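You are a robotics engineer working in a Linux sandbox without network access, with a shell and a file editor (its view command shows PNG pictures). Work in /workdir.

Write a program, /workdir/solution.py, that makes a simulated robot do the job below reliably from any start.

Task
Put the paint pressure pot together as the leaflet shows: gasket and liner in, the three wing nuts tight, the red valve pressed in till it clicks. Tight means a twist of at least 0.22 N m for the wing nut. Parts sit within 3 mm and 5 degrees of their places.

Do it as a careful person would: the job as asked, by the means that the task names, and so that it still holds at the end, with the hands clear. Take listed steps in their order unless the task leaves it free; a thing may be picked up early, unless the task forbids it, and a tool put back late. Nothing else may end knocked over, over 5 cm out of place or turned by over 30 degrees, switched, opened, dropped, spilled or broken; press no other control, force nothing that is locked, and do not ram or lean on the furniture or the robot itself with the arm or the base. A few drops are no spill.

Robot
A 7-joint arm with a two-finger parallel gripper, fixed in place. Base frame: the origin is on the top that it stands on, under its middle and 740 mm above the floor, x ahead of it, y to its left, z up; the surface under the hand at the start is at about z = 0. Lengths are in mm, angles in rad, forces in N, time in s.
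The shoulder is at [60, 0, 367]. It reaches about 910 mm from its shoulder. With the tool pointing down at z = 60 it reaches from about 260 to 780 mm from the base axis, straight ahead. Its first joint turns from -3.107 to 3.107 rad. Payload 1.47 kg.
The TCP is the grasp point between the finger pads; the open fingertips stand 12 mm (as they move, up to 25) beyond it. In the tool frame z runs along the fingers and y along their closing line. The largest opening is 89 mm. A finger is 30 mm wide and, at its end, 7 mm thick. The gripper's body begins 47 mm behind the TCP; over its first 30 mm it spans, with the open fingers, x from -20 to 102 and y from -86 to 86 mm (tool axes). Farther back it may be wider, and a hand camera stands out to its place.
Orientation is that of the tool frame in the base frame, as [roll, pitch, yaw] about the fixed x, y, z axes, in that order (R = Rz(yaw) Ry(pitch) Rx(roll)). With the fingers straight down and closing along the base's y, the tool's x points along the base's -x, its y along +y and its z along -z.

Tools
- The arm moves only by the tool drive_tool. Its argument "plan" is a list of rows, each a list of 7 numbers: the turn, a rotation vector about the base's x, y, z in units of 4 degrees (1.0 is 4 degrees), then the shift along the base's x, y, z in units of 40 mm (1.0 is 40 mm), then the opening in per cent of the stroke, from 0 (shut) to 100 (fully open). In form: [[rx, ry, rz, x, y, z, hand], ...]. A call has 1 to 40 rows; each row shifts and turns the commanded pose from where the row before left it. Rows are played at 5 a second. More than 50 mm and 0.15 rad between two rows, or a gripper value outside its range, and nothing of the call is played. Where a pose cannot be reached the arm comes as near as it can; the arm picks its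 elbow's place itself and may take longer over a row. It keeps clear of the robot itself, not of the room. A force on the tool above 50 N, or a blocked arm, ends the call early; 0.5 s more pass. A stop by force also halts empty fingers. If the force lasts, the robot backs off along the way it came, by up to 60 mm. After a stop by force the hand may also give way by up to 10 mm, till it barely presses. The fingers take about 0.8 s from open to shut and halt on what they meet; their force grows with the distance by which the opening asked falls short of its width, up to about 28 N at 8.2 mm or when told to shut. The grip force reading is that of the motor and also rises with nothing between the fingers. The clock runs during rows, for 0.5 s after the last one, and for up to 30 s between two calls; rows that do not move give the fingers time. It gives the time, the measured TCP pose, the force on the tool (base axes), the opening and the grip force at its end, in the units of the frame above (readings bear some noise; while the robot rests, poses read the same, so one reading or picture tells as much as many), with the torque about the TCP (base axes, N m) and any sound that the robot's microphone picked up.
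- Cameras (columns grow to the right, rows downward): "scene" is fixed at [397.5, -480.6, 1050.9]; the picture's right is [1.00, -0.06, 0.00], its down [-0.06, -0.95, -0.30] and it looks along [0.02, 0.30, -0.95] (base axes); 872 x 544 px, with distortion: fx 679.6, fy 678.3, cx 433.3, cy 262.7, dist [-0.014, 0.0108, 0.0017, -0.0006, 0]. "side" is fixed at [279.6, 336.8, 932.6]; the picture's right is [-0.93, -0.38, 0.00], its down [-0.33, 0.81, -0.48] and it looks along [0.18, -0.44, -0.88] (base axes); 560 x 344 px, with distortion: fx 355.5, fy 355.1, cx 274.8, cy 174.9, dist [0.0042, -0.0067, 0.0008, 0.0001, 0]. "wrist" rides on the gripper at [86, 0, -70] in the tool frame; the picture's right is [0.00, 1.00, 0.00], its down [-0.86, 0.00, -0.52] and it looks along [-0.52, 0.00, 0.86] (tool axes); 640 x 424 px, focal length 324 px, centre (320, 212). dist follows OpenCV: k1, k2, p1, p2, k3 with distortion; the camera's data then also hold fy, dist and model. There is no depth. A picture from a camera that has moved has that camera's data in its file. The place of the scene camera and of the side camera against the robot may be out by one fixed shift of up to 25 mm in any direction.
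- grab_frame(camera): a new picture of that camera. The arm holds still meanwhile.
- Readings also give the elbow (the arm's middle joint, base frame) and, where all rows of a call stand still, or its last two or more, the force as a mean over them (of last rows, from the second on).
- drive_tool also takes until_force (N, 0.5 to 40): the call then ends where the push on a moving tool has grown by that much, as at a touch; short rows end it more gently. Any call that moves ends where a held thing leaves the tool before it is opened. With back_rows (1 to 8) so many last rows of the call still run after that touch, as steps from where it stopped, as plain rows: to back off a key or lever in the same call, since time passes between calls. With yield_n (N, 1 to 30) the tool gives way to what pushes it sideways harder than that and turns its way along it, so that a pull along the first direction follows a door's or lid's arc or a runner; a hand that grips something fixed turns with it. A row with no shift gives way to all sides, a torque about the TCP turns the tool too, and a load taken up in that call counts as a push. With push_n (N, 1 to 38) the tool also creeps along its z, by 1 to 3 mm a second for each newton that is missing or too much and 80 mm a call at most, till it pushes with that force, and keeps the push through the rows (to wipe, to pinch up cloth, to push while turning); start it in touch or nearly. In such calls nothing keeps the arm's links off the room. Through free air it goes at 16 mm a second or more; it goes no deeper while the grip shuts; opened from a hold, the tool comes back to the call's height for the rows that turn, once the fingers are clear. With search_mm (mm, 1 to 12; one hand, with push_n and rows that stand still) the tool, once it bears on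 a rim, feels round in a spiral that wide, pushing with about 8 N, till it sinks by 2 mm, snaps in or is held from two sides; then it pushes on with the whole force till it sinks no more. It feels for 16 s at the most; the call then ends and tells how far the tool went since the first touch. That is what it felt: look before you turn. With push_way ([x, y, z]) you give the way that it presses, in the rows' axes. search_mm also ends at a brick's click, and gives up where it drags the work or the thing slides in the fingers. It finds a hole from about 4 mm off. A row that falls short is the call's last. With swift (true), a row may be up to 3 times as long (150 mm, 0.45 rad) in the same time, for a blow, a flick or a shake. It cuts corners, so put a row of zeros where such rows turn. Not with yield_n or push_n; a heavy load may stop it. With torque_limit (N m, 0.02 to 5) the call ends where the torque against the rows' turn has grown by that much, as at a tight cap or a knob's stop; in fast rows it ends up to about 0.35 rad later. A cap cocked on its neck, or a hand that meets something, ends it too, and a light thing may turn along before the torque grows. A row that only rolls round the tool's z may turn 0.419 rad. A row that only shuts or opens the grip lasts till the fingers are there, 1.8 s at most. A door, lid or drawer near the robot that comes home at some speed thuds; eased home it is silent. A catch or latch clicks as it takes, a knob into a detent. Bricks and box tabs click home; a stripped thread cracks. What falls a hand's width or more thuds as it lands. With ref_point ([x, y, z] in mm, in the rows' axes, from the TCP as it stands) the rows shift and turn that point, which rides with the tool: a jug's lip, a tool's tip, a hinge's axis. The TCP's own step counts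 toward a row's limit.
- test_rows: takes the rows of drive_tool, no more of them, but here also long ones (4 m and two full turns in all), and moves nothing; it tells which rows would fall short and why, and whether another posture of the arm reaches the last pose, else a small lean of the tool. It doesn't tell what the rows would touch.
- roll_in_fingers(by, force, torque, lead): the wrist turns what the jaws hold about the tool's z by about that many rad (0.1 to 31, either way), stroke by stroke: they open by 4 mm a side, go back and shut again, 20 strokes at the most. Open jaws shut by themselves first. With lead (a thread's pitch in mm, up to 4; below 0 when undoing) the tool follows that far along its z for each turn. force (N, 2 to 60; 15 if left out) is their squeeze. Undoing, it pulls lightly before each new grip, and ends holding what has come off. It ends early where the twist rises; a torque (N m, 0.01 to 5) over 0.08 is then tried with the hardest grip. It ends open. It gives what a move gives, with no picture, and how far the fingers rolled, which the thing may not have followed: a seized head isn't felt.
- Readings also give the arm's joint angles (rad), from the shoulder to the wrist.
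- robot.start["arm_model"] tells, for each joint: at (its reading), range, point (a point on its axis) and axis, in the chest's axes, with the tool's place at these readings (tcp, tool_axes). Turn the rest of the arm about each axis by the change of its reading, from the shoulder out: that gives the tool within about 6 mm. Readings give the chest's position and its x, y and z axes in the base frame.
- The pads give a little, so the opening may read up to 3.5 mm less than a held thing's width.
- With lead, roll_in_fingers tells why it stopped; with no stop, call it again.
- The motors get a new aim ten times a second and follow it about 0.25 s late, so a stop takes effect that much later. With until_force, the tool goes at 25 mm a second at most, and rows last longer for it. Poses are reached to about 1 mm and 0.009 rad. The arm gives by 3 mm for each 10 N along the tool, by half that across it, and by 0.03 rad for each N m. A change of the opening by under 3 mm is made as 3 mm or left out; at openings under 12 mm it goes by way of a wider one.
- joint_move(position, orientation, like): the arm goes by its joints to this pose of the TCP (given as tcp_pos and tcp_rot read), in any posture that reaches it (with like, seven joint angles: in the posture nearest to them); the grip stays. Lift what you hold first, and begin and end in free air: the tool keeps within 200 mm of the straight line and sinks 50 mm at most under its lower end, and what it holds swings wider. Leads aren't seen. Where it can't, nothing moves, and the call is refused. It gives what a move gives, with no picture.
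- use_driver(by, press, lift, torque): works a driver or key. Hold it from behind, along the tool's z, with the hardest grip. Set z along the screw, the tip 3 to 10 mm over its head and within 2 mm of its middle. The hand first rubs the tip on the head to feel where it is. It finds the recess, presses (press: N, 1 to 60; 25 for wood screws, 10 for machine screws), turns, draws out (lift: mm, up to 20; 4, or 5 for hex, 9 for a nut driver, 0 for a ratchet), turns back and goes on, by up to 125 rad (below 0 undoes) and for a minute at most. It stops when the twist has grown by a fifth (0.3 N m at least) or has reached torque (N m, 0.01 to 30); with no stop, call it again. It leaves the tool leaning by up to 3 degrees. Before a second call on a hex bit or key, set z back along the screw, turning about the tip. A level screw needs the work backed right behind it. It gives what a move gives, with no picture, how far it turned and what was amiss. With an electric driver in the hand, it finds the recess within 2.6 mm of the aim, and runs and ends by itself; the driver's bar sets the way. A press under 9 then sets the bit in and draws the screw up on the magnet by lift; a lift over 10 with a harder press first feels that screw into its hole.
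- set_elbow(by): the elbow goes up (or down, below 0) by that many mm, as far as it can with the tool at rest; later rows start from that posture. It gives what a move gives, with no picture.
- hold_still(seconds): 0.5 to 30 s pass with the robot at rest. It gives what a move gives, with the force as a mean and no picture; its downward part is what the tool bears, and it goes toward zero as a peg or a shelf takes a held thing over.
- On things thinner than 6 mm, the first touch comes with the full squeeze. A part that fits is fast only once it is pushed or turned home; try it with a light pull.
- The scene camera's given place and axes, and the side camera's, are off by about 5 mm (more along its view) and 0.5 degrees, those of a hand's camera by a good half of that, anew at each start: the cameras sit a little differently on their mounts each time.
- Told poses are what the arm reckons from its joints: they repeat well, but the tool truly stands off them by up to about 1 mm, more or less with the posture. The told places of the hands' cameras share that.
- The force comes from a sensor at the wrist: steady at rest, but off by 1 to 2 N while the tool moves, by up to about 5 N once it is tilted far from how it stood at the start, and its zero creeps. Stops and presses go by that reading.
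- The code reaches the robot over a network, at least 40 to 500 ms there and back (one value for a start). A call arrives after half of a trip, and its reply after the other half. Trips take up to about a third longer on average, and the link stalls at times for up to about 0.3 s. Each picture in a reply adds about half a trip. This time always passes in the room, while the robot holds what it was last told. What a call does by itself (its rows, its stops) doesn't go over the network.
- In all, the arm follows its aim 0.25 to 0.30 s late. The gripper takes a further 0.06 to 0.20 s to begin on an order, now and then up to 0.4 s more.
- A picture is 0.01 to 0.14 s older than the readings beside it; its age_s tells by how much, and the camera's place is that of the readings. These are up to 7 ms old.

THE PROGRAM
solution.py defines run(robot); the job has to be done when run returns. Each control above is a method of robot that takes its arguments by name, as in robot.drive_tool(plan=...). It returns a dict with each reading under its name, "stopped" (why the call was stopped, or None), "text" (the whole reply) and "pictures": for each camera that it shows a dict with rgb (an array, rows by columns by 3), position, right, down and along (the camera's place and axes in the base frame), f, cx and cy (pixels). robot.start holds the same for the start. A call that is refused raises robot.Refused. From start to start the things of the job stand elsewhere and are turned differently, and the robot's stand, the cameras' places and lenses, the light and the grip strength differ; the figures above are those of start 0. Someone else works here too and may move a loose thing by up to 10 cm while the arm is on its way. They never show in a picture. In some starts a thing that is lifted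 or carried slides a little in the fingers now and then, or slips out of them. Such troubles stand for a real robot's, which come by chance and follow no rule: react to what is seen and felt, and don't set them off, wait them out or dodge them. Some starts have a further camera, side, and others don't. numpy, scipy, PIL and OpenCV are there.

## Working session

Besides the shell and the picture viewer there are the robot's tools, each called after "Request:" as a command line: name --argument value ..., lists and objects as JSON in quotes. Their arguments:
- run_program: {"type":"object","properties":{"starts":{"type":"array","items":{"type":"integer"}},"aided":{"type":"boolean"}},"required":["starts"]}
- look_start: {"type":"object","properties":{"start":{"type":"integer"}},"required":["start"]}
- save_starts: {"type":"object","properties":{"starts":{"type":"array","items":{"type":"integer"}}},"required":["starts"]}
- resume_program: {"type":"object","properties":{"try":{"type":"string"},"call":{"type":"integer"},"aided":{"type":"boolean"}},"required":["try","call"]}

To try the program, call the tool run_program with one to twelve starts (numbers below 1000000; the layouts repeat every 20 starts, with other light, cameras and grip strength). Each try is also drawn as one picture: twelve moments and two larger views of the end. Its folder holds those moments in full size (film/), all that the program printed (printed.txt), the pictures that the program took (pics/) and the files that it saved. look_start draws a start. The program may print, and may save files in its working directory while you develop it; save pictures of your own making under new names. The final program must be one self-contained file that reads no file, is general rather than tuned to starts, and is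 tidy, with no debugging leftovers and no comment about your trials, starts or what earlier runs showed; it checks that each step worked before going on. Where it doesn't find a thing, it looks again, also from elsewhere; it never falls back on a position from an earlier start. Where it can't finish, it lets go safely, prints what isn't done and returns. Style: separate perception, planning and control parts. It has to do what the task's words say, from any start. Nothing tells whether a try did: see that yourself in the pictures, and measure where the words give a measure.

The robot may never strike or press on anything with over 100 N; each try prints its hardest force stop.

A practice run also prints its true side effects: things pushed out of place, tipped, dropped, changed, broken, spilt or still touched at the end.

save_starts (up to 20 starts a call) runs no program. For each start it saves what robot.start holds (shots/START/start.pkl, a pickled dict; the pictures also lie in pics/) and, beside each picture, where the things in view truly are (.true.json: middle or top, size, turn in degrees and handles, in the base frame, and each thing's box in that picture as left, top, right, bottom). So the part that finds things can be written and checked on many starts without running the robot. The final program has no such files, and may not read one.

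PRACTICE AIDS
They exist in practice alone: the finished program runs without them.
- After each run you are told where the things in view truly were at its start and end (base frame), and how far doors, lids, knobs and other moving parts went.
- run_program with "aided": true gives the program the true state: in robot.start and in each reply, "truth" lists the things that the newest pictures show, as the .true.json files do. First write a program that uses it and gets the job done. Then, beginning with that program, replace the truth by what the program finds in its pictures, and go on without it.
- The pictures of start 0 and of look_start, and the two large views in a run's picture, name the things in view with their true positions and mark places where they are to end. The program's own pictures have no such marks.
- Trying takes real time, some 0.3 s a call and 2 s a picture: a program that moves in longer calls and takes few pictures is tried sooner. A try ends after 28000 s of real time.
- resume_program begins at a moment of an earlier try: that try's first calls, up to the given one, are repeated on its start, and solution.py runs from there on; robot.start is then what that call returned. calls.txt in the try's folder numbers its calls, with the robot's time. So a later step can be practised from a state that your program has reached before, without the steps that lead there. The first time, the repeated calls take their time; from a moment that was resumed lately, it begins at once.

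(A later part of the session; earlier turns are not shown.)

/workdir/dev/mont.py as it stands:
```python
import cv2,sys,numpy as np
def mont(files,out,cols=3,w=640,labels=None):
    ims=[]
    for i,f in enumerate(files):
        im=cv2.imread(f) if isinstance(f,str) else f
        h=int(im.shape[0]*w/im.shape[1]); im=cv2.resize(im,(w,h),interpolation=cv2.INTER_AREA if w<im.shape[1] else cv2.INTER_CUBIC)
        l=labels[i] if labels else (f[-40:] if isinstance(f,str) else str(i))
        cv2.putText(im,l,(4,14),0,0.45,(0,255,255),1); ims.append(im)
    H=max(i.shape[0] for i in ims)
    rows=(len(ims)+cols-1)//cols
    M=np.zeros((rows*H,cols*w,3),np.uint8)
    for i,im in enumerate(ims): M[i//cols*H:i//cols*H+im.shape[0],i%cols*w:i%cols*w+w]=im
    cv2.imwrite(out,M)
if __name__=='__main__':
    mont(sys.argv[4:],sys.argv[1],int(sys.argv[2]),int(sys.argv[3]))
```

```bash
cd /workdir; cat > dev/truths.py <<'E'
import json,pickle,glob,sys
def truth(s):
    T={}
    for f in glob.glob(f'/workdir/shots/{s}/pics/*.true.json'):
        for t in json.load(open(f))['things']:
            T[(t['name'],tuple(t['centre']))]=t
    return T
if __name__=='__main__':
  for s in map(int,sys.argv[1:]):
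    d=pickle.load(open(f'shots/{s}/start.pkl','rb'))
    T=truth(s)
    print(s,d['tcp_pos'],list(d['pictures']),'; '.join(f"{k[0].split()[-1] if 'board' not in k[0] else k[0]} {[int(x) for x in k[1]]} {int(t['yaw'])}"+(f" T{t['tilt']}" if t['tilt'] else '') for k,t in sorted(T.items())))
E
python3 dev/truths.py 0 20 1 21 3 23 7 27 8 28 11 31 12 32 14 34 15 35 16 36
```

```text
0 [449.7, -110.4, 366.7] ['scene', 'wrist', 'side'] gasket [283, 136, 20] -57; pot [475, -151, 68] -3; leaflet [732, 47, 133] -50; lid [713, -247, 70] -32; valve [568, -270, 20] 96; cup [305, -96, 46] 152; nut [643, -335, 20] -160; nut [704, -386, 20] 33; nut [779, -321, 20] 147
20 [443.7, 168.5, 358.4] ['scene', 'wrist', 'side'] gasket [283, 136, 20] -57; pot [475, -151, 68] -3; gasket board [321, 160, 9] -57; leaflet [732, 47, 133] -50; lid [713, -247, 70] -32; valve [568, -270, 20] 96; cup [305, -96, 46] 152; nut [643, -335, 20] -160; nut [704, -386, 20] 33; nut [779, -321, 20] 147
1 [335.6, -297.3, 370.6] ['scene', 'wrist', 'side'] gasket [189, 110, 20] -33; pot [395, -88, 68] 38; lid board [586, -217, 39] -48; lid [602, -215, 70] 136; valve [369, -255, 20] 70; cup [251, 237, 54] -122; nut [274, -42, 12] -13; nut [496, -337, 12] -126; nut [527, -371, 12] -155
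21 [439.2, -174.0, 357.1] ['scene', 'wrist', 'side'] gasket [189, 110, 20] -33; pot [395, -88, 68] 38; lid board [586, -217, 39] -48; lid [602, -215, 70] 136; valve [369, -255, 20] 70; cup [251, 237, 54] -122; nut [274, -42, 12] -13; nut [496, -337, 12] -126; nut [527, -371, 12] -155
3 [423.1, -134.2, 328.3] ['scene', 'wrist', 'side'] gasket [224, 196, 20] -66; pot [441, -26, 68] -119; lid board [629, -226, 39] -45; lid [646, -145, 68] -26 T4; valve [412, -255, 20] -163; cup [389, 144, 49] 98 T10; nut [576, -279, 20] 55; nut [603, -399, 12] -70; nut [625, -314, 20] -163
23 [399.2, -234.3, 338.0] ['scene', 'wrist', 'side'] gasket [224, 196, 20] -66; pot [441, -26, 68] -119; lid board [629, -226, 39] -45; lid [646, -145, 68] -26 T4; valve [411, -255, 20] -163; cup [389, 144, 49] 98 T10; nut [576, -279, 20] 55; nut [603, -400, 12] -70; nut [625, -314, 20] -163
7 [453.7, -91.6, 335.4] ['scene', 'wrist', 'side'] gasket [180, 196, 20] -33; pot [468, 135, 68] -13; lid [766, 277, 50] 144 T57; valve [542, 16, 20] 164; cup [259, 312, 54] -91; nut [711, 117, 20] 101; nut [759, 62, 12] 78; nut [853, 50, 12] 164
27 [370.6, 268.2, 419.8] ['scene', 'wrist', 'side'] gasket [180, 196, 20] -33; pot [468, 135, 68] -13; gasket board [205, 234, 9] -33; leaflet [394, 489, 133] -1; lid [766, 277, 50] 144 T57; valve [542, 16, 20] 164; cup [259, 312, 54] -91; nut [711, 117, 20] 101; nut [759, 62, 12] 78; nut [853, 50, 12] 164
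8 [311.7, -309.8, 329.1] ['scene', 'wrist', 'side'] gasket [181, 148, 20] -51; pot [332, -10, 68] -88; lid board [594, -191, 39] -45; lid [628, -157, 70] -45; valve [613, -15, 20] -128; cup [282, 293, 50] -2 T11; nut [559, -226, 20] -27; nut [608, -280, 20] -21; nut [627, -374, 12] 51
28 [364.6, 27.0, 420.9] ['scene', 'wrist', 'side'] gasket [181, 148, 20] -51; pot [332, -11, 68] -88; lid [628, -157, 70] -45; valve [613, -15, 20] -128; cup [282, 293, 50] -2 T11; nut [559, -226, 20] -27; nut [608, -280, 20] -22; nut [627, -374, 12] 51
11 [449.7, -110.8, 347.0] ['scene', 'wrist', 'side'] gasket [149, 303, 20] -26; pot [451, 294, 68] -154; lid [705, 333, 70] 0; valve [622, 209, 28] 154; cup [329, 140, 46] 24; nut [657, 433, 12] -92; nut [711, 162, 13] -98 T10; nut [751, 211, 20] -65
31 [464.0, 5.0, 421.1] ['scene', 'wrist', 'side'] gasket [149, 303, 20] -26; pot [451, 294, 68] -154; lid [705, 333, 70] 0; valve [622, 209, 28] 154; cup [329, 140, 46] 24; nut [657, 433, 12] -92; nut [711, 162, 13] -98 T10; nut [751, 211, 20] -65
12 [453.4, -95.1, 327.9] ['scene', 'wrist', 'side'] gasket [214, 104, 20] -38; pot [392, -53, 68] 163; lid board [629, -227, 39] -45; leaflet [625, 183, 133] -47; lid [585, 12, 58] -177 T180; valve [757, -256, 20] -146; cup [380, 336, 46] 117; nut [544, -315, 12] 2; nut [591, -458, 12] -6; nut [623, -327, 20] 21
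32 [384.1, 237.6, 373.8] ['scene', 'wrist', 'side'] gasket [214, 104, 20] -38; pot [392, -53, 68] 163; gasket board [242, 140, 9] -38; leaflet [625, 183, 133] -47; lid [585, 12, 58] -177 T180; valve [757, -256, 20] -146; cup [380, 336, 46] 117; nut [544, -315, 12] 2; nut [591, -458, 12] -6; nut [623, -327, 20] 21
14 [322.5, -357.9, 331.5] ['scene', 'wrist', 'side'] gasket [192, 176, 20] -32; pot [393, 30, 68] 159; lid [587, -117, 70] -44; valve [650, -304, 20] -75; cup [248, 336, 50] 173 T12; nut [525, -261, 20] -69; nut [527, -192, 20] 173; nut [718, -86, 12] -77
34 [433.3, -163.1, 358.7] ['scene', 'wrist', 'side'] gasket [192, 176, 20] -32; pot [393, 30, 68] 159; lid board [553, -151, 39] -44; lid [587, -117, 70] -44; valve [650, -304, 20] -75; cup [248, 336, 50] 173 T12; nut [525, -261, 20] -69; nut [527, -192, 20] 173; nut [718, -86, 12] -77
15 [412.8, -209.2, 364.7] ['scene', 'wrist', 'side'] gasket [152, 262, 20] -74; pot [340, 65, 68] -46; lid board [572, -154, 39] -53; lid [589, -111, 65] 29 T57; valve [441, -9, 20] 28; cup [423, 166, 46] 118; nut [512, -199, 20] 47; nut [532, 55, 12] -50; nut [551, -252, 20] 12
35 [368.5, -217.3, 416.6] ['scene', 'wrist', 'side'] gasket [152, 262, 20] -74; pot [340, 65, 68] -46; lid [589, -111, 65] 29 T57; valve [441, -9, 20] 28; cup [423, 166, 46] 118; nut [512, -199, 20] 47; nut [532, 55, 12] -50; nut [551, -252, 20] 12
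16 [435.1, -157.5, 383.0] ['scene', 'wrist', 'side'] gasket [236, 79, 20] -38; pot [390, -129, 68] -79; lid board [571, -263, 39] -49; lid [600, -208, 70] -26; valve [561, -83, 20] 135; cup [311, 242, 49] 135 T10; nut [543, -326, 20] -104; nut [572, -367, 20] 110; nut [681, -327, 8] -135 T90
36 [413.7, -9.5, 352.9] ['scene', 'wrist', 'side'] gasket [236, 79, 20] -38; pot [390, -129, 68] -79; gasket board [264, 115, 9] -38; leaflet [599, 158, 133] -50; lid [600, -208, 70] -26; valve [561, -83, 20] 135; cup [311, 242, 49] 135 T10; nut [543, -326, 20] -104; nut [572, -367, 20] 110; nut [681, -327, 8] -135 T90
```

```bash
cd /workdir; cat > dev/explib.py <<'E'
import numpy as np, pickle, time, os
from scipy.spatial.transform import Rotation as Rot
CAM_P=np.array([86.,0,-70]); 
class X:
    def __init__(s,robot):
        s.r=robot; s.last=robot.start; s.g=100; s.n=0; s.shots=[]
    @property
    def p(s): return np.array(s.last['tcp_pos'],float)
    @property
    def R(s): return Rot.from_euler('xyz',s.last['tcp_rot']).as_matrix()
    def call(s,name,**k):
        o=getattr(s.r,name)(**k)
        if 'tcp_pos' in o: s.last=o
        return o
    def rows(s,p=None,R=None,g=None,step=45,turn=0.14,still=0):
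        p=s.p if p is None else np.array(p,float); R=s.R if R is None else R
        if g is not None: s.g=g
        d=p-s.p; rv=Rot.from_matrix(R@s.R.T).as_rotvec()
        n=max(1,int(np.ceil(max(np.linalg.norm(d)/step,np.linalg.norm(rv)/turn))))
        return [[*(rv/n/np.radians(4)),*(d/n/40),s.g]]*n+[[0,0,0,0,0,0,s.g]]*still
    def go(s,p=None,R=None,g=None,step=45,turn=0.14,still=0,**k):
        rows=[[float(v) for v in r] for r in s.rows(p,R,g,step,turn,still)]
        while rows:
            o=s.call('drive_tool',plan=rows[:40],**k); rows=rows[40:]
            if o['stopped']: print('STOP',o['stopped']); break
        return o
    def rel(s,d=(0,0,0),rv=(0,0,0),n=1,g=None,still=0,**k):
        if g is not None: s.g=g
        rows=[[*(np.array(rv,float)/n/np.radians(4)),*(np.array(d,float)/n/40),s.g]]*n+[[0,0,0,0,0,0,s.g]]*still
        return s.call('drive_tool',plan=[[float(v) for v in r] for r in rows],**k)
    def shot(s,tag,cam='wrist'):
        o=s.r.grab_frame(camera=cam); pic=o['pictures'][cam]
        s.shots.append(dict(tag=tag,pic=pic,p=s.p,R=s.R,truth=o.get('truth'),w=s.last['gripper_width']))
        return o
    def show(s,tag,o=None):
        o=o or s.last
        extra=[l for l in o['text'].split('\n') if l.split(':')[0] not in('time_s','tcp_pos','tcp_rot','ft_force','moment','gripper_width','grip_force','joint angles','elbow','chest position','chest axes')]
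        print(tag,o.get('time_s'),o.get('tcp_pos'),o.get('tcp_rot'),'F',o.get('ft_force'),'M',o.get('moment'),'w',o.get('gripper_width'),o.get('grip_force'),extra)
    def save(s): pickle.dump(s.shots,open('shots.pkl','wb'))
def down(yaw,lean=0.0):
    "yaw: heading in which the camera looks; lean>0: fingers lean toward the heading"
    return (Rot.from_euler('z',yaw)*Rot.from_euler('y',-lean)).as_matrix()@np.diag([-1.,1,-1])
def view(target,yaw,lean,dist,up=0.0):
    R=down(yaw,lean); a=np.arcsin(0.5173)-up
    al=R@np.array([-np.sin(a),0,np.cos(a)])
    return np.array(target,float)-al*dist-R@CAM_P,R
E
cat dev/explib.py > solution.py; cat >> solution.py <<'E'
def run(robot):
    x=X(robot); rad=np.radians
    print(os.getcwd(), os.cpu_count()); print(robot.start.get('truth'))
    def look(tag,t,yaw,lean,dist,up=5):
        p,R=view(t,rad(yaw),rad(lean),dist,rad(up))
        t0=time.time(); o=x.go(p,R,still=1); x.show(tag); print(p.round(1),list(o['pictures']),o['joint angles'],time.time()-t0)
        t0=time.time(); o=x.shot(tag); print(time.time()-t0, list(o.keys()))
    look('leaf',[732,47,133],40,15,330,10)
    look('leafL',[670,120,140],40,15,220,10)
    look('leafR',[790,-30,130],40,15,220,10)
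    x.go([450,-150,330],down(0))
    for yaw in(-60,0,60): look('pot',[475,-151,100],yaw,0,180)
    look('pot',[475,-151,100],0,-28,200)
    look('pot',[475,-151,100],0,30,230)
    x.go([550,-200,260],down(0))
    for yaw in(-60,0): look('lid',[713,-247,90],yaw,0,170)
    look('lid',[713,-247,90],-20,30,200)
    x.go([550,-300,260],down(rad(-60)))
    look('nut',[643,-335,20],-60,0,140,-5)
    look('nut',[643,-335,20],-10,0,140,-5)
    look('nut',[643,-335,20],10,30,160,-5)
    look('valve',[568,-270,20],10,30,170,-5)
    look('valve',[568,-270,20],10,0,150,-5)
    x.go([450,-270,260],down(0))
    look('cup',[305,-96,80],0,0,180)
    x.go([300,0,260],down(0))
    look('gasket',[283,136,20],90,0,170)
    look('gasket',[283,136,20],120,20,200)
    x.go([300,100,260],down(rad(120)))
    look('base',[150,100,20],150,0,400)
    x.save()
E
```

```text
(no output)
```

Request:
run_program --starts '[0]' --aided true

```text
start 0: the program ran to its end; ended at 54 s after 46 calls; force stops 0; side effects: none; picture: runs/004_start0/film.png
truly, at the start (base frame, mm): blue pressure pot middle [475.0, -151.0, 68.0], turned -3.0 degrees; black gasket middle [283.0, 136.0, 20.0], turned -57.0 degrees; white liner cup middle [305.0, -96.0, 46.0], turned 152.0 degrees; pot lid middle [713.0, -247.0, 70.0], turned -32.0 degrees; red relief valve middle [568.0, -270.0, 20.0], turned 96.0 degrees; wing nut middle [779.0, -321.0, 20.0], turned 147.0 degrees; wing nut middle [643.0, -335.0, 20.0], turned -160.0 degrees; wing nut middle [704.0, -386.0, 20.0], turned 33.0 degrees; paint pot leaflet middle [732.0, 47.0, 133.0], turned -50.0 degrees
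truly, at the end (base frame, mm): blue pressure pot middle [475.0, -151.0, 68.0], turned -3.0 degrees; black gasket middle [283.0, 136.0, 20.0], turned -57.0 degrees; white liner cup middle [305.0, -96.0, 46.0], turned 152.0 degrees; pot lid middle [713.0, -247.0, 70.0], turned -32.0 degrees; red relief valve middle [568.0, -270.0, 20.0], turned 96.0 degrees; wing nut middle [779.0, -321.0, 20.0], turned 147.0 degrees; wing nut middle [643.0, -335.0, 20.0], turned -160.0 degrees; wing nut middle [704.0, -386.0, 20.0], turned 33.0 degrees; gasket board middle [321.0, 160.0, 9.0], turned -57.0 degrees
12, 1.712, 2.091, 1.367, 1.421] 1.7141766548156738
1.7587721347808838 ['stopped', 'text', 'taken', 'truth', 'pictures']
valve 38.8 [522.9, -277.6, 70.3] [-3.141, 0.523, -2.969] F [0.2, -0.1, 0.3] M [0.04, 0.04, 0.02] w 88.8 0.0 ["joints allow a turn about the tool's z of: [1.92, -4.538]"]
[ 522.7 -278.    71.1] [] [-2.608, -1.431, 1.826, 2.138, 2.108, 1.415, 1.262] 1.2845737934112549
0.9467813968658447 ['stopped', 'text', 'taken', 'truth', 'pictures']
valve 40.5 [565.7, -270.8, 71.6] [3.135, 0.002, -2.969] F [-0.2, -0.1, 0.0] M [0.02, -0.02, 0.0] w 88.8 0.1 ["joints allow a turn about the tool's z of: [1.222, -4.887]"]
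[ 565.5 -270.4   71.1] [] [-2.665, -1.571, 1.689, 1.681, 1.588, 1.459, 1.765] 1.6619789600372314
1.0131759643554688 ['stopped', 'text', 'taken', 'truth', 'pictures']
cup 45.0 [312.0, -95.9, 172.1] [3.138, 0.0, 3.14] F [-0.2, 0.0, -0.1] M [0.01, -0.03, 0.0] w 88.8 0.0 ["joints allow a turn about the tool's z of: [0.175, -6.283]"]
[311.7 -96.  171.6] [] [-1.438, -0.899, 1.225, 2.847, 1.04, 1.028, 2.028] 3.650217294692993
0.9808008670806885 ['stopped', 'text', 'taken', 'truth', 'pictures']
gasket 47.8 [294.0, 47.0, 209.4] [-3.137, -0.007, -2.643] F [-0.1, 0.1, -0.2] M [-0.01, -0.01, 0.0] w 88.8 0.0 ["out of reach, approached as far as the arm can: row 4 (row 4: the arm would meet the robot's body; short by 3.0 mm and 0.017 rad)", "joints allow a turn about the tool's z of: [0.0, 0.0]"]
[283.  147.1 102.6] [] [-0.972, -1.529, 1.154, 2.862, 1.15, 1.641, 1.925] 1.4092979431152344
2.008554220199585 ['stopped', 'text', 'taken', 'truth', 'pictures']
gasket 48.8 [294.1, 46.8, 209.7] [-3.138, -0.005, -2.644] F [-0.2, 0.2, -0.5] M [-0.03, -0.03, 0.0] w 88.8 0.1 ["out of reach, approached as far as the arm can: row 1 (row 1: the arm would meet the robot's body; short by 9.0 mm and 0.14 rad)", "joints allow a turn about the tool's z of: [0.0, 0.0]"]
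[302.7 101.8 122.2] [] [-0.974, -1.529, 1.152, 2.862, 1.15, 1.641, 1.925] 1.178093433380127
0.931537389755249 ['stopped', 'text', 'taken', 'truth', 'pictures']
base 53.6 [232.6, 57.4, 305.3] [3.14, 0.002, -0.56] F [0.0, 0.1, -0.2] M [-0.01, 0.01, 0.0] w 88.8 0.0 ["out of reach, approached as far as the arm can: row 4 (row 4: the arm would meet the robot's body; short by 6.0 mm and 0.035 rad)", "joints allow a turn about the tool's z of: [0.0, 0.0]"]
[228.2  54.9 309.1] [] [-1.016, -1.738, 0.702, 2.78, 0.775, 2.009, -0.202] 1.3967607021331787
2.4737818241119385 ['stopped', 'text', 'taken', 'truth', 'pictures']
```

```bash
cd /workdir; ls runs/004_start0 runs/004_start0/pics | head -70; head -c 5000 runs/004_start0/printed.txt; head -20 runs/004_start0/calls.txt; python3 dev/mont.py tmp/a.jpg 2 960 $(ls runs/004_start0/pics/*wrist.png | sed -n 2,4p)
```

```text
runs/004_start0:
calls.txt
film
film.png
pics
printed.txt
shots.pkl
solution.py

runs/004_start0/pics:
000_scene.json
000_scene.png
000_side.json
000_side.png
000_wrist.json
000_wrist.png
002_wrist.json
002_wrist.png
004_wrist.json
004_wrist.png
007_wrist.json
007_wrist.png
010_wrist.json
010_wrist.png
013_wrist.json
013_wrist.png
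015_wrist.json
015_wrist.png
018_wrist.json
018_wrist.png
020_wrist.json
020_wrist.png
024_wrist.json
024_wrist.png
026_wrist.json
026_wrist.png
028_wrist.json
028_wrist.png
032_wrist.json
032_wrist.png
034_wrist.json
034_wrist.png
037_wrist.json
037_wrist.png
039_wrist.json
039_wrist.png
041_wrist.json
041_wrist.png
045_wrist.json
045_wrist.png
049_wrist.json
049_wrist.png
051_wrist.json
051_wrist.png
055_wrist.json
055_wrist.png
/workdir/runs/004_start0 2
[{'name': 'blue pressure pot', 'centre': [475.0, -151.0, 68.0], 'size': [144.0, 144.0, 136.0], 'yaw': -3.0, 'tilt': 0, 'foot_top_z': [0.0, 136.0]}, {'name': 'black gasket', 'centre': [283.0, 136.0, 20.0], 'size': [96.0, 96.0, 5.0], 'yaw': -57.0, 'tilt': 0, 'foot_top_z': [17.0, 22.0]}, {'name': 'white liner cup', 'centre': [305.0, -96.0, 46.0], 'size': [58.0, 58.0, 91.0], 'yaw': 152.0, 'tilt': 0, 'foot_top_z': [0.0, 91.0]}, {'name': 'pot lid', 'centre': [713.0, -247.0, 70.0], 'size': [121.0, 116.0, 116.0], 'yaw': -32.0, 'tilt': 0, 'foot_top_z': [12.0, 128.0]}, {'name': 'red relief valve', 'centre': [568.0, -270.0, 20.0], 'size': [20.0, 20.0, 40.0], 'yaw': 96.0, 'tilt': 0, 'foot_top_z': [0.0, 40.0]}, {'name': 'wing nut', 'centre': [779.0, -321.0, 20.0], 'size': [37.0, 18.0, 23.0], 'yaw': 147.0, 'tilt': 0, 'foot_top_z': [8.0, 31.0]}, {'name': 'wing nut', 'centre': [643.0, -335.0, 20.0], 'size': [37.0, 18.0, 23.0], 'yaw': -160.0, 'tilt': 0, 'foot_top_z': [8.0, 31.0]}, {'name': 'wing nut', 'centre': [704.0, -386.0, 20.0], 'size': [37.0, 18.0, 23.0], 'yaw': 33.0, 'tilt': 0, 'foot_top_z': [8.0, 31.0]}, {'name': 'paint pot leaflet', 'centre': [732.0, 47.0, 133.0], 'size': [420.0, 193.0, 265.0], 'yaw': -50.0, 'tilt': 0, 'foot_top_z': [0.0, 265.0]}]
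leaf 2.0 [660.6, -12.2, 354.6] [-3.14, 0.258, -2.442] F [0.1, -0.1, 0.1] M [0.03, 0.0, 0.02] w 88.8 0.0 ["joints allow a turn about the tool's z of: [1.222, -5.236]"]
[660.4 -13.1 354.1] [] [-2.258, -0.67, 1.824, 1.602, 0.908, 1.304, 1.878] 1.5118348598480225
1.0483787059783936 ['stopped', 'text', 'taken', 'truth', 'pictures']
leafL 4.0 [648.3, 101.2, 271.7] [3.137, 0.265, -2.445] F [0.1, 0.3, 0.2] M [-0.03, 0.02, 0.01] w 88.8 0.1 ["joints allow a turn about the tool's z of: [1.047, -5.411]"]
[648.1 101.6 272.3] [] [-2.016, -0.752, 1.868, 1.784, 1.035, 1.103, 1.962] 1.444889783859253
0.8534078598022461 ['stopped', 'text', 'taken', 'truth', 'pictures']
leafR 5.9 [767.6, -48.7, 262.5] [-3.14, 0.263, -2.442] F [0.0, -0.1, 0.4] M [0.03, 0.02, 0.02] w 88.8 0.1 ["joints allow a turn about the tool's z of: [1.047, -5.061]"]
[768.1 -48.4 262.3] [] [-2.73, -1.042, 2.07, 1.101, 1.124, 1.339, 1.894] 1.355835199356079
1.3641862869262695 ['stopped', 'text', 'taken', 'truth', 'pictures']
pot 10.7 [478.3, -157.6, 191.5] [3.141, -0.007, 2.093] F [0.0, 0.0, -0.1] M [0.01, 0.01, 0.0] w 88.8 0.2 ["joints allow a turn about the tool's z of: [0.0, -6.283]"]
[ 478.3 -156.8  191.6] [] [-2.143, -1.023, 1.593, 2.208, 1.124, 1.244, 3.063] 1.9090492725372314
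1.009127140045166 ['stopped', 'text', 'taken', 'truth', 'pictures']
pot 13.3 [481.7, -150.6, 191.6] [-3.141, -0.002, 3.142] F [-0.1, 0.2, -0.3] M [-0.03, -0.01, 0.0] w 88.8 0.0 ["joints allow a turn about the tool's z of: [1.047, -5.76]"]
[ 481.7 -151.   191.6] [] [-2.131, -0.869, 1.653, 2.222, 1.012, 1.115, 2.094] 1.6617913246154785
1.4715945720672607 ['stopped', 'text', 'taken', 'truth', 'pictures']
pot 15.8 [478.7, -144.7, 191.8] [3.138, 0.002, -2.093] F [-0.1, 0.1, -0.4] M [-0.01, -0.01, 0.0] w 88.8 0.0 ["joints allow a turn about the tool's z of: [2.094, -4.712]"]
[ 478.3 -145.2  191.6] [] [-2.129, -0.667, 1.723, 2.26, 0.841, 0.965, 1.155] 2.0973775386810303
0.9713561534881592 ['stopped', 'text', 'taken', 'truth', 'pictures']
pot 18.6 [524.0, -151.3, 198.0] [-3.136, -0.487, -3.14] F [-0.5, 0.2, -0.6] M [-0.04, 0.0, 0.0] w 88.8 0.1 ["joints allow a turn about the tool's z of: [0.873, -5.76]"]
[ 524.5 -151.   197.7] [] [-2.543, -1.115, 1.838, 1.545, 0.738, 1.676, 2.334] 1.6131532192230225
1.5602197647094727 ['stopped', 'text', 'taken', 'truth', 'pictures']
pot 21.4 [393.3, -151.4, 211.4] [-3.138, 0.524, -3.14] F [0.3, 0.0, 0.1] M [0.03, 0.02, 0.01] w 88.8 0.0 ["joints allow a turn about the tool's z of: [1.396, -4.538]"]
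[ 393.5 -151.   210.5] [] [-1.606, -0.806, 1.176, 2.817, 1.595, 0.892, 1.501] 1.6747252941131592
0.9498393535614014 ['stopped', 'text', 'taken', 'truth', 'pictures']
lid 25.2 [679.8, -243.4, 193.1] [3.142, 0.006, 2.337] F [-0.2, 0.1, 0.0] M [-0.02, -0.02, 0.0] w 88.8 0.0 ['out of reach, approached as far as the arm can: row 7 (row 7: joint 7 at its end (1 is at the shoulder); short by 22.0 mm and 0.122 rad)', "joints allow a turn about the tool's z of: [0.0, -6.109]"]
[ 718.5 -256.6  172.6] [] [-2.868, -1.511, 1.442, 1.152, 1.569, 1.707, 3.065] 1.5158889293670654
1.6035492420196533 ['stopped', 'text', 'taken', 'truth', 'pictures']
lid 27.2 [720.4, -245.9, 174.7] [-3.139, -0.002, 3.087] F [-0.1, -0.1, -0.3] M [0.01, -0.01, 0.0] w 88.8 0.0 ['out of reach, approached as far as the arm can: row 6 (row 6: joint 1 at its end (1 is at the shoulder); short by 4.0 mm and 0.052 rad)', "joints allow a turn about the tool's z of: [0.524, -5.411]"]
[ 724.1 -247.   172.6] [] [-3.063, -1.473, 1.583, 0.792, 1.491, 1.63, 2.478] 1.1374330520629883
0.8206250667572021 ['stopped', 'text', 'taken', 'truth', 'pictures']
lid 29.1 [659.2, -227.4, 183.9] [3.138, 0.527, 2.791] F [0.4, 0.2, 0.6] M [0.02, 0.08, -0.02] w 88.8 01 2.0 s drive_tool
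2 2.2 s grab_frame
3 4.0 s drive_tool
4 4.0 s grab_frame
5 5.9 s drive_tool
6 6.0 s grab_frame
7 8.3 s drive_tool
8 10.7 s drive_tool
9 10.8 s grab_frame
10 13.3 s drive_tool
11 13.3 s grab_frame
12 15.8 s drive_tool
13 15.9 s grab_frame
14 18.6 s drive_tool
15 18.7 s grab_frame
16 21.4 s drive_tool
17 21.5 s grab_frame
18 23.0 s drive_tool
19 25.2 s drive_tool
20 25.3 s grab_frame
```

View /workdir/tmp/a.jpg

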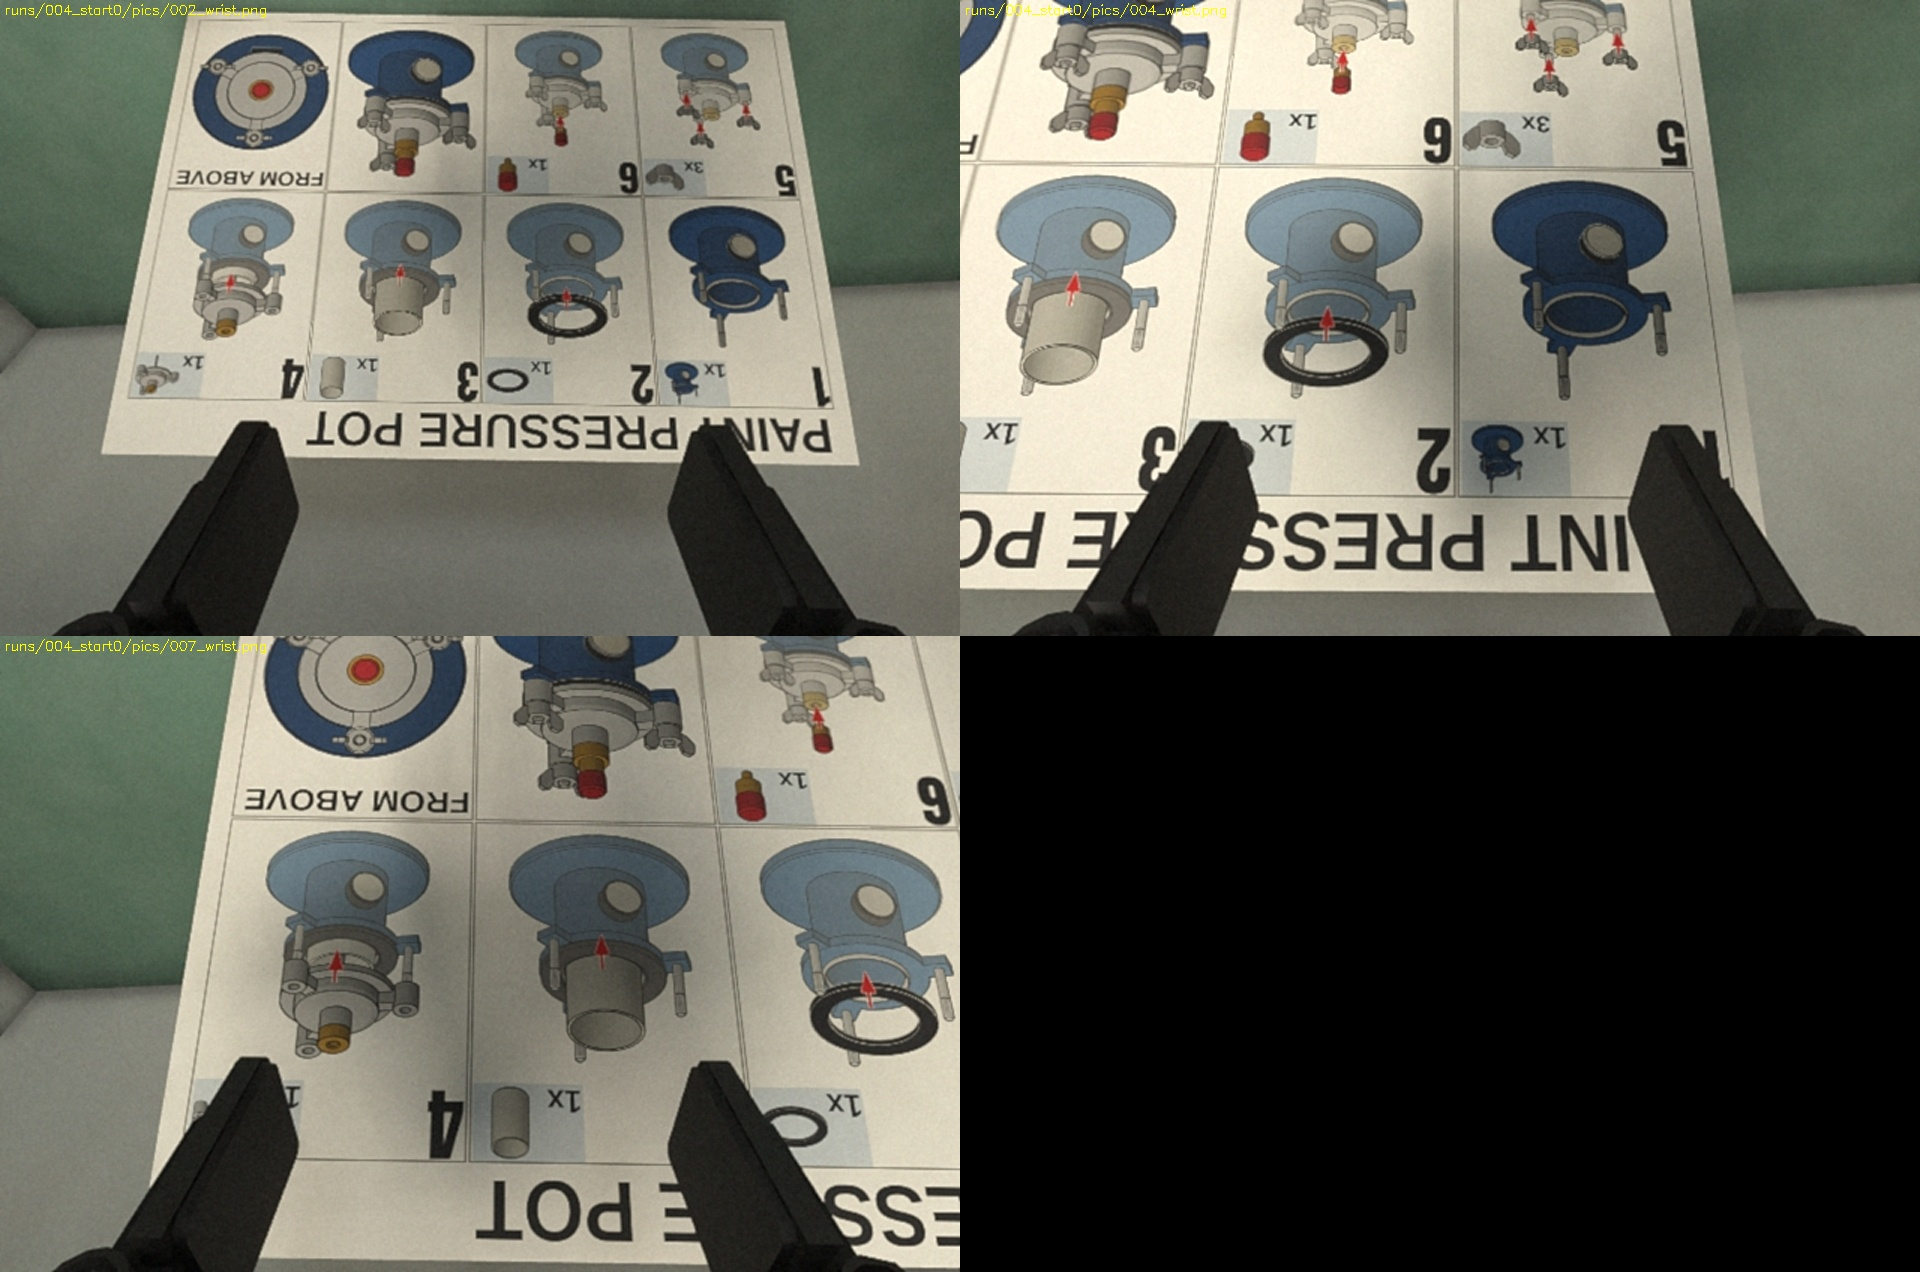

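```bash
cd /workdir; python3 - <<'E'
import sys; sys.path.insert(0,'dev')
from mont import mont
import pickle,cv2
S=pickle.load(open('runs/004_start0/shots.pkl','rb'))
ims=[s['pic']['rgb'][::-1,::-1,::-1].copy() for s in S]
mont(ims[3:12],'tmp/a.jpg',3,640,[f"{i} {S[i]['tag']}" for i in range(3,12)])
mont(ims[12:],'tmp/b.jpg',3,640,[f"{i} {S[i]['tag']}" for i in range(12,len(S))])
E
```

```text
(no output)
```

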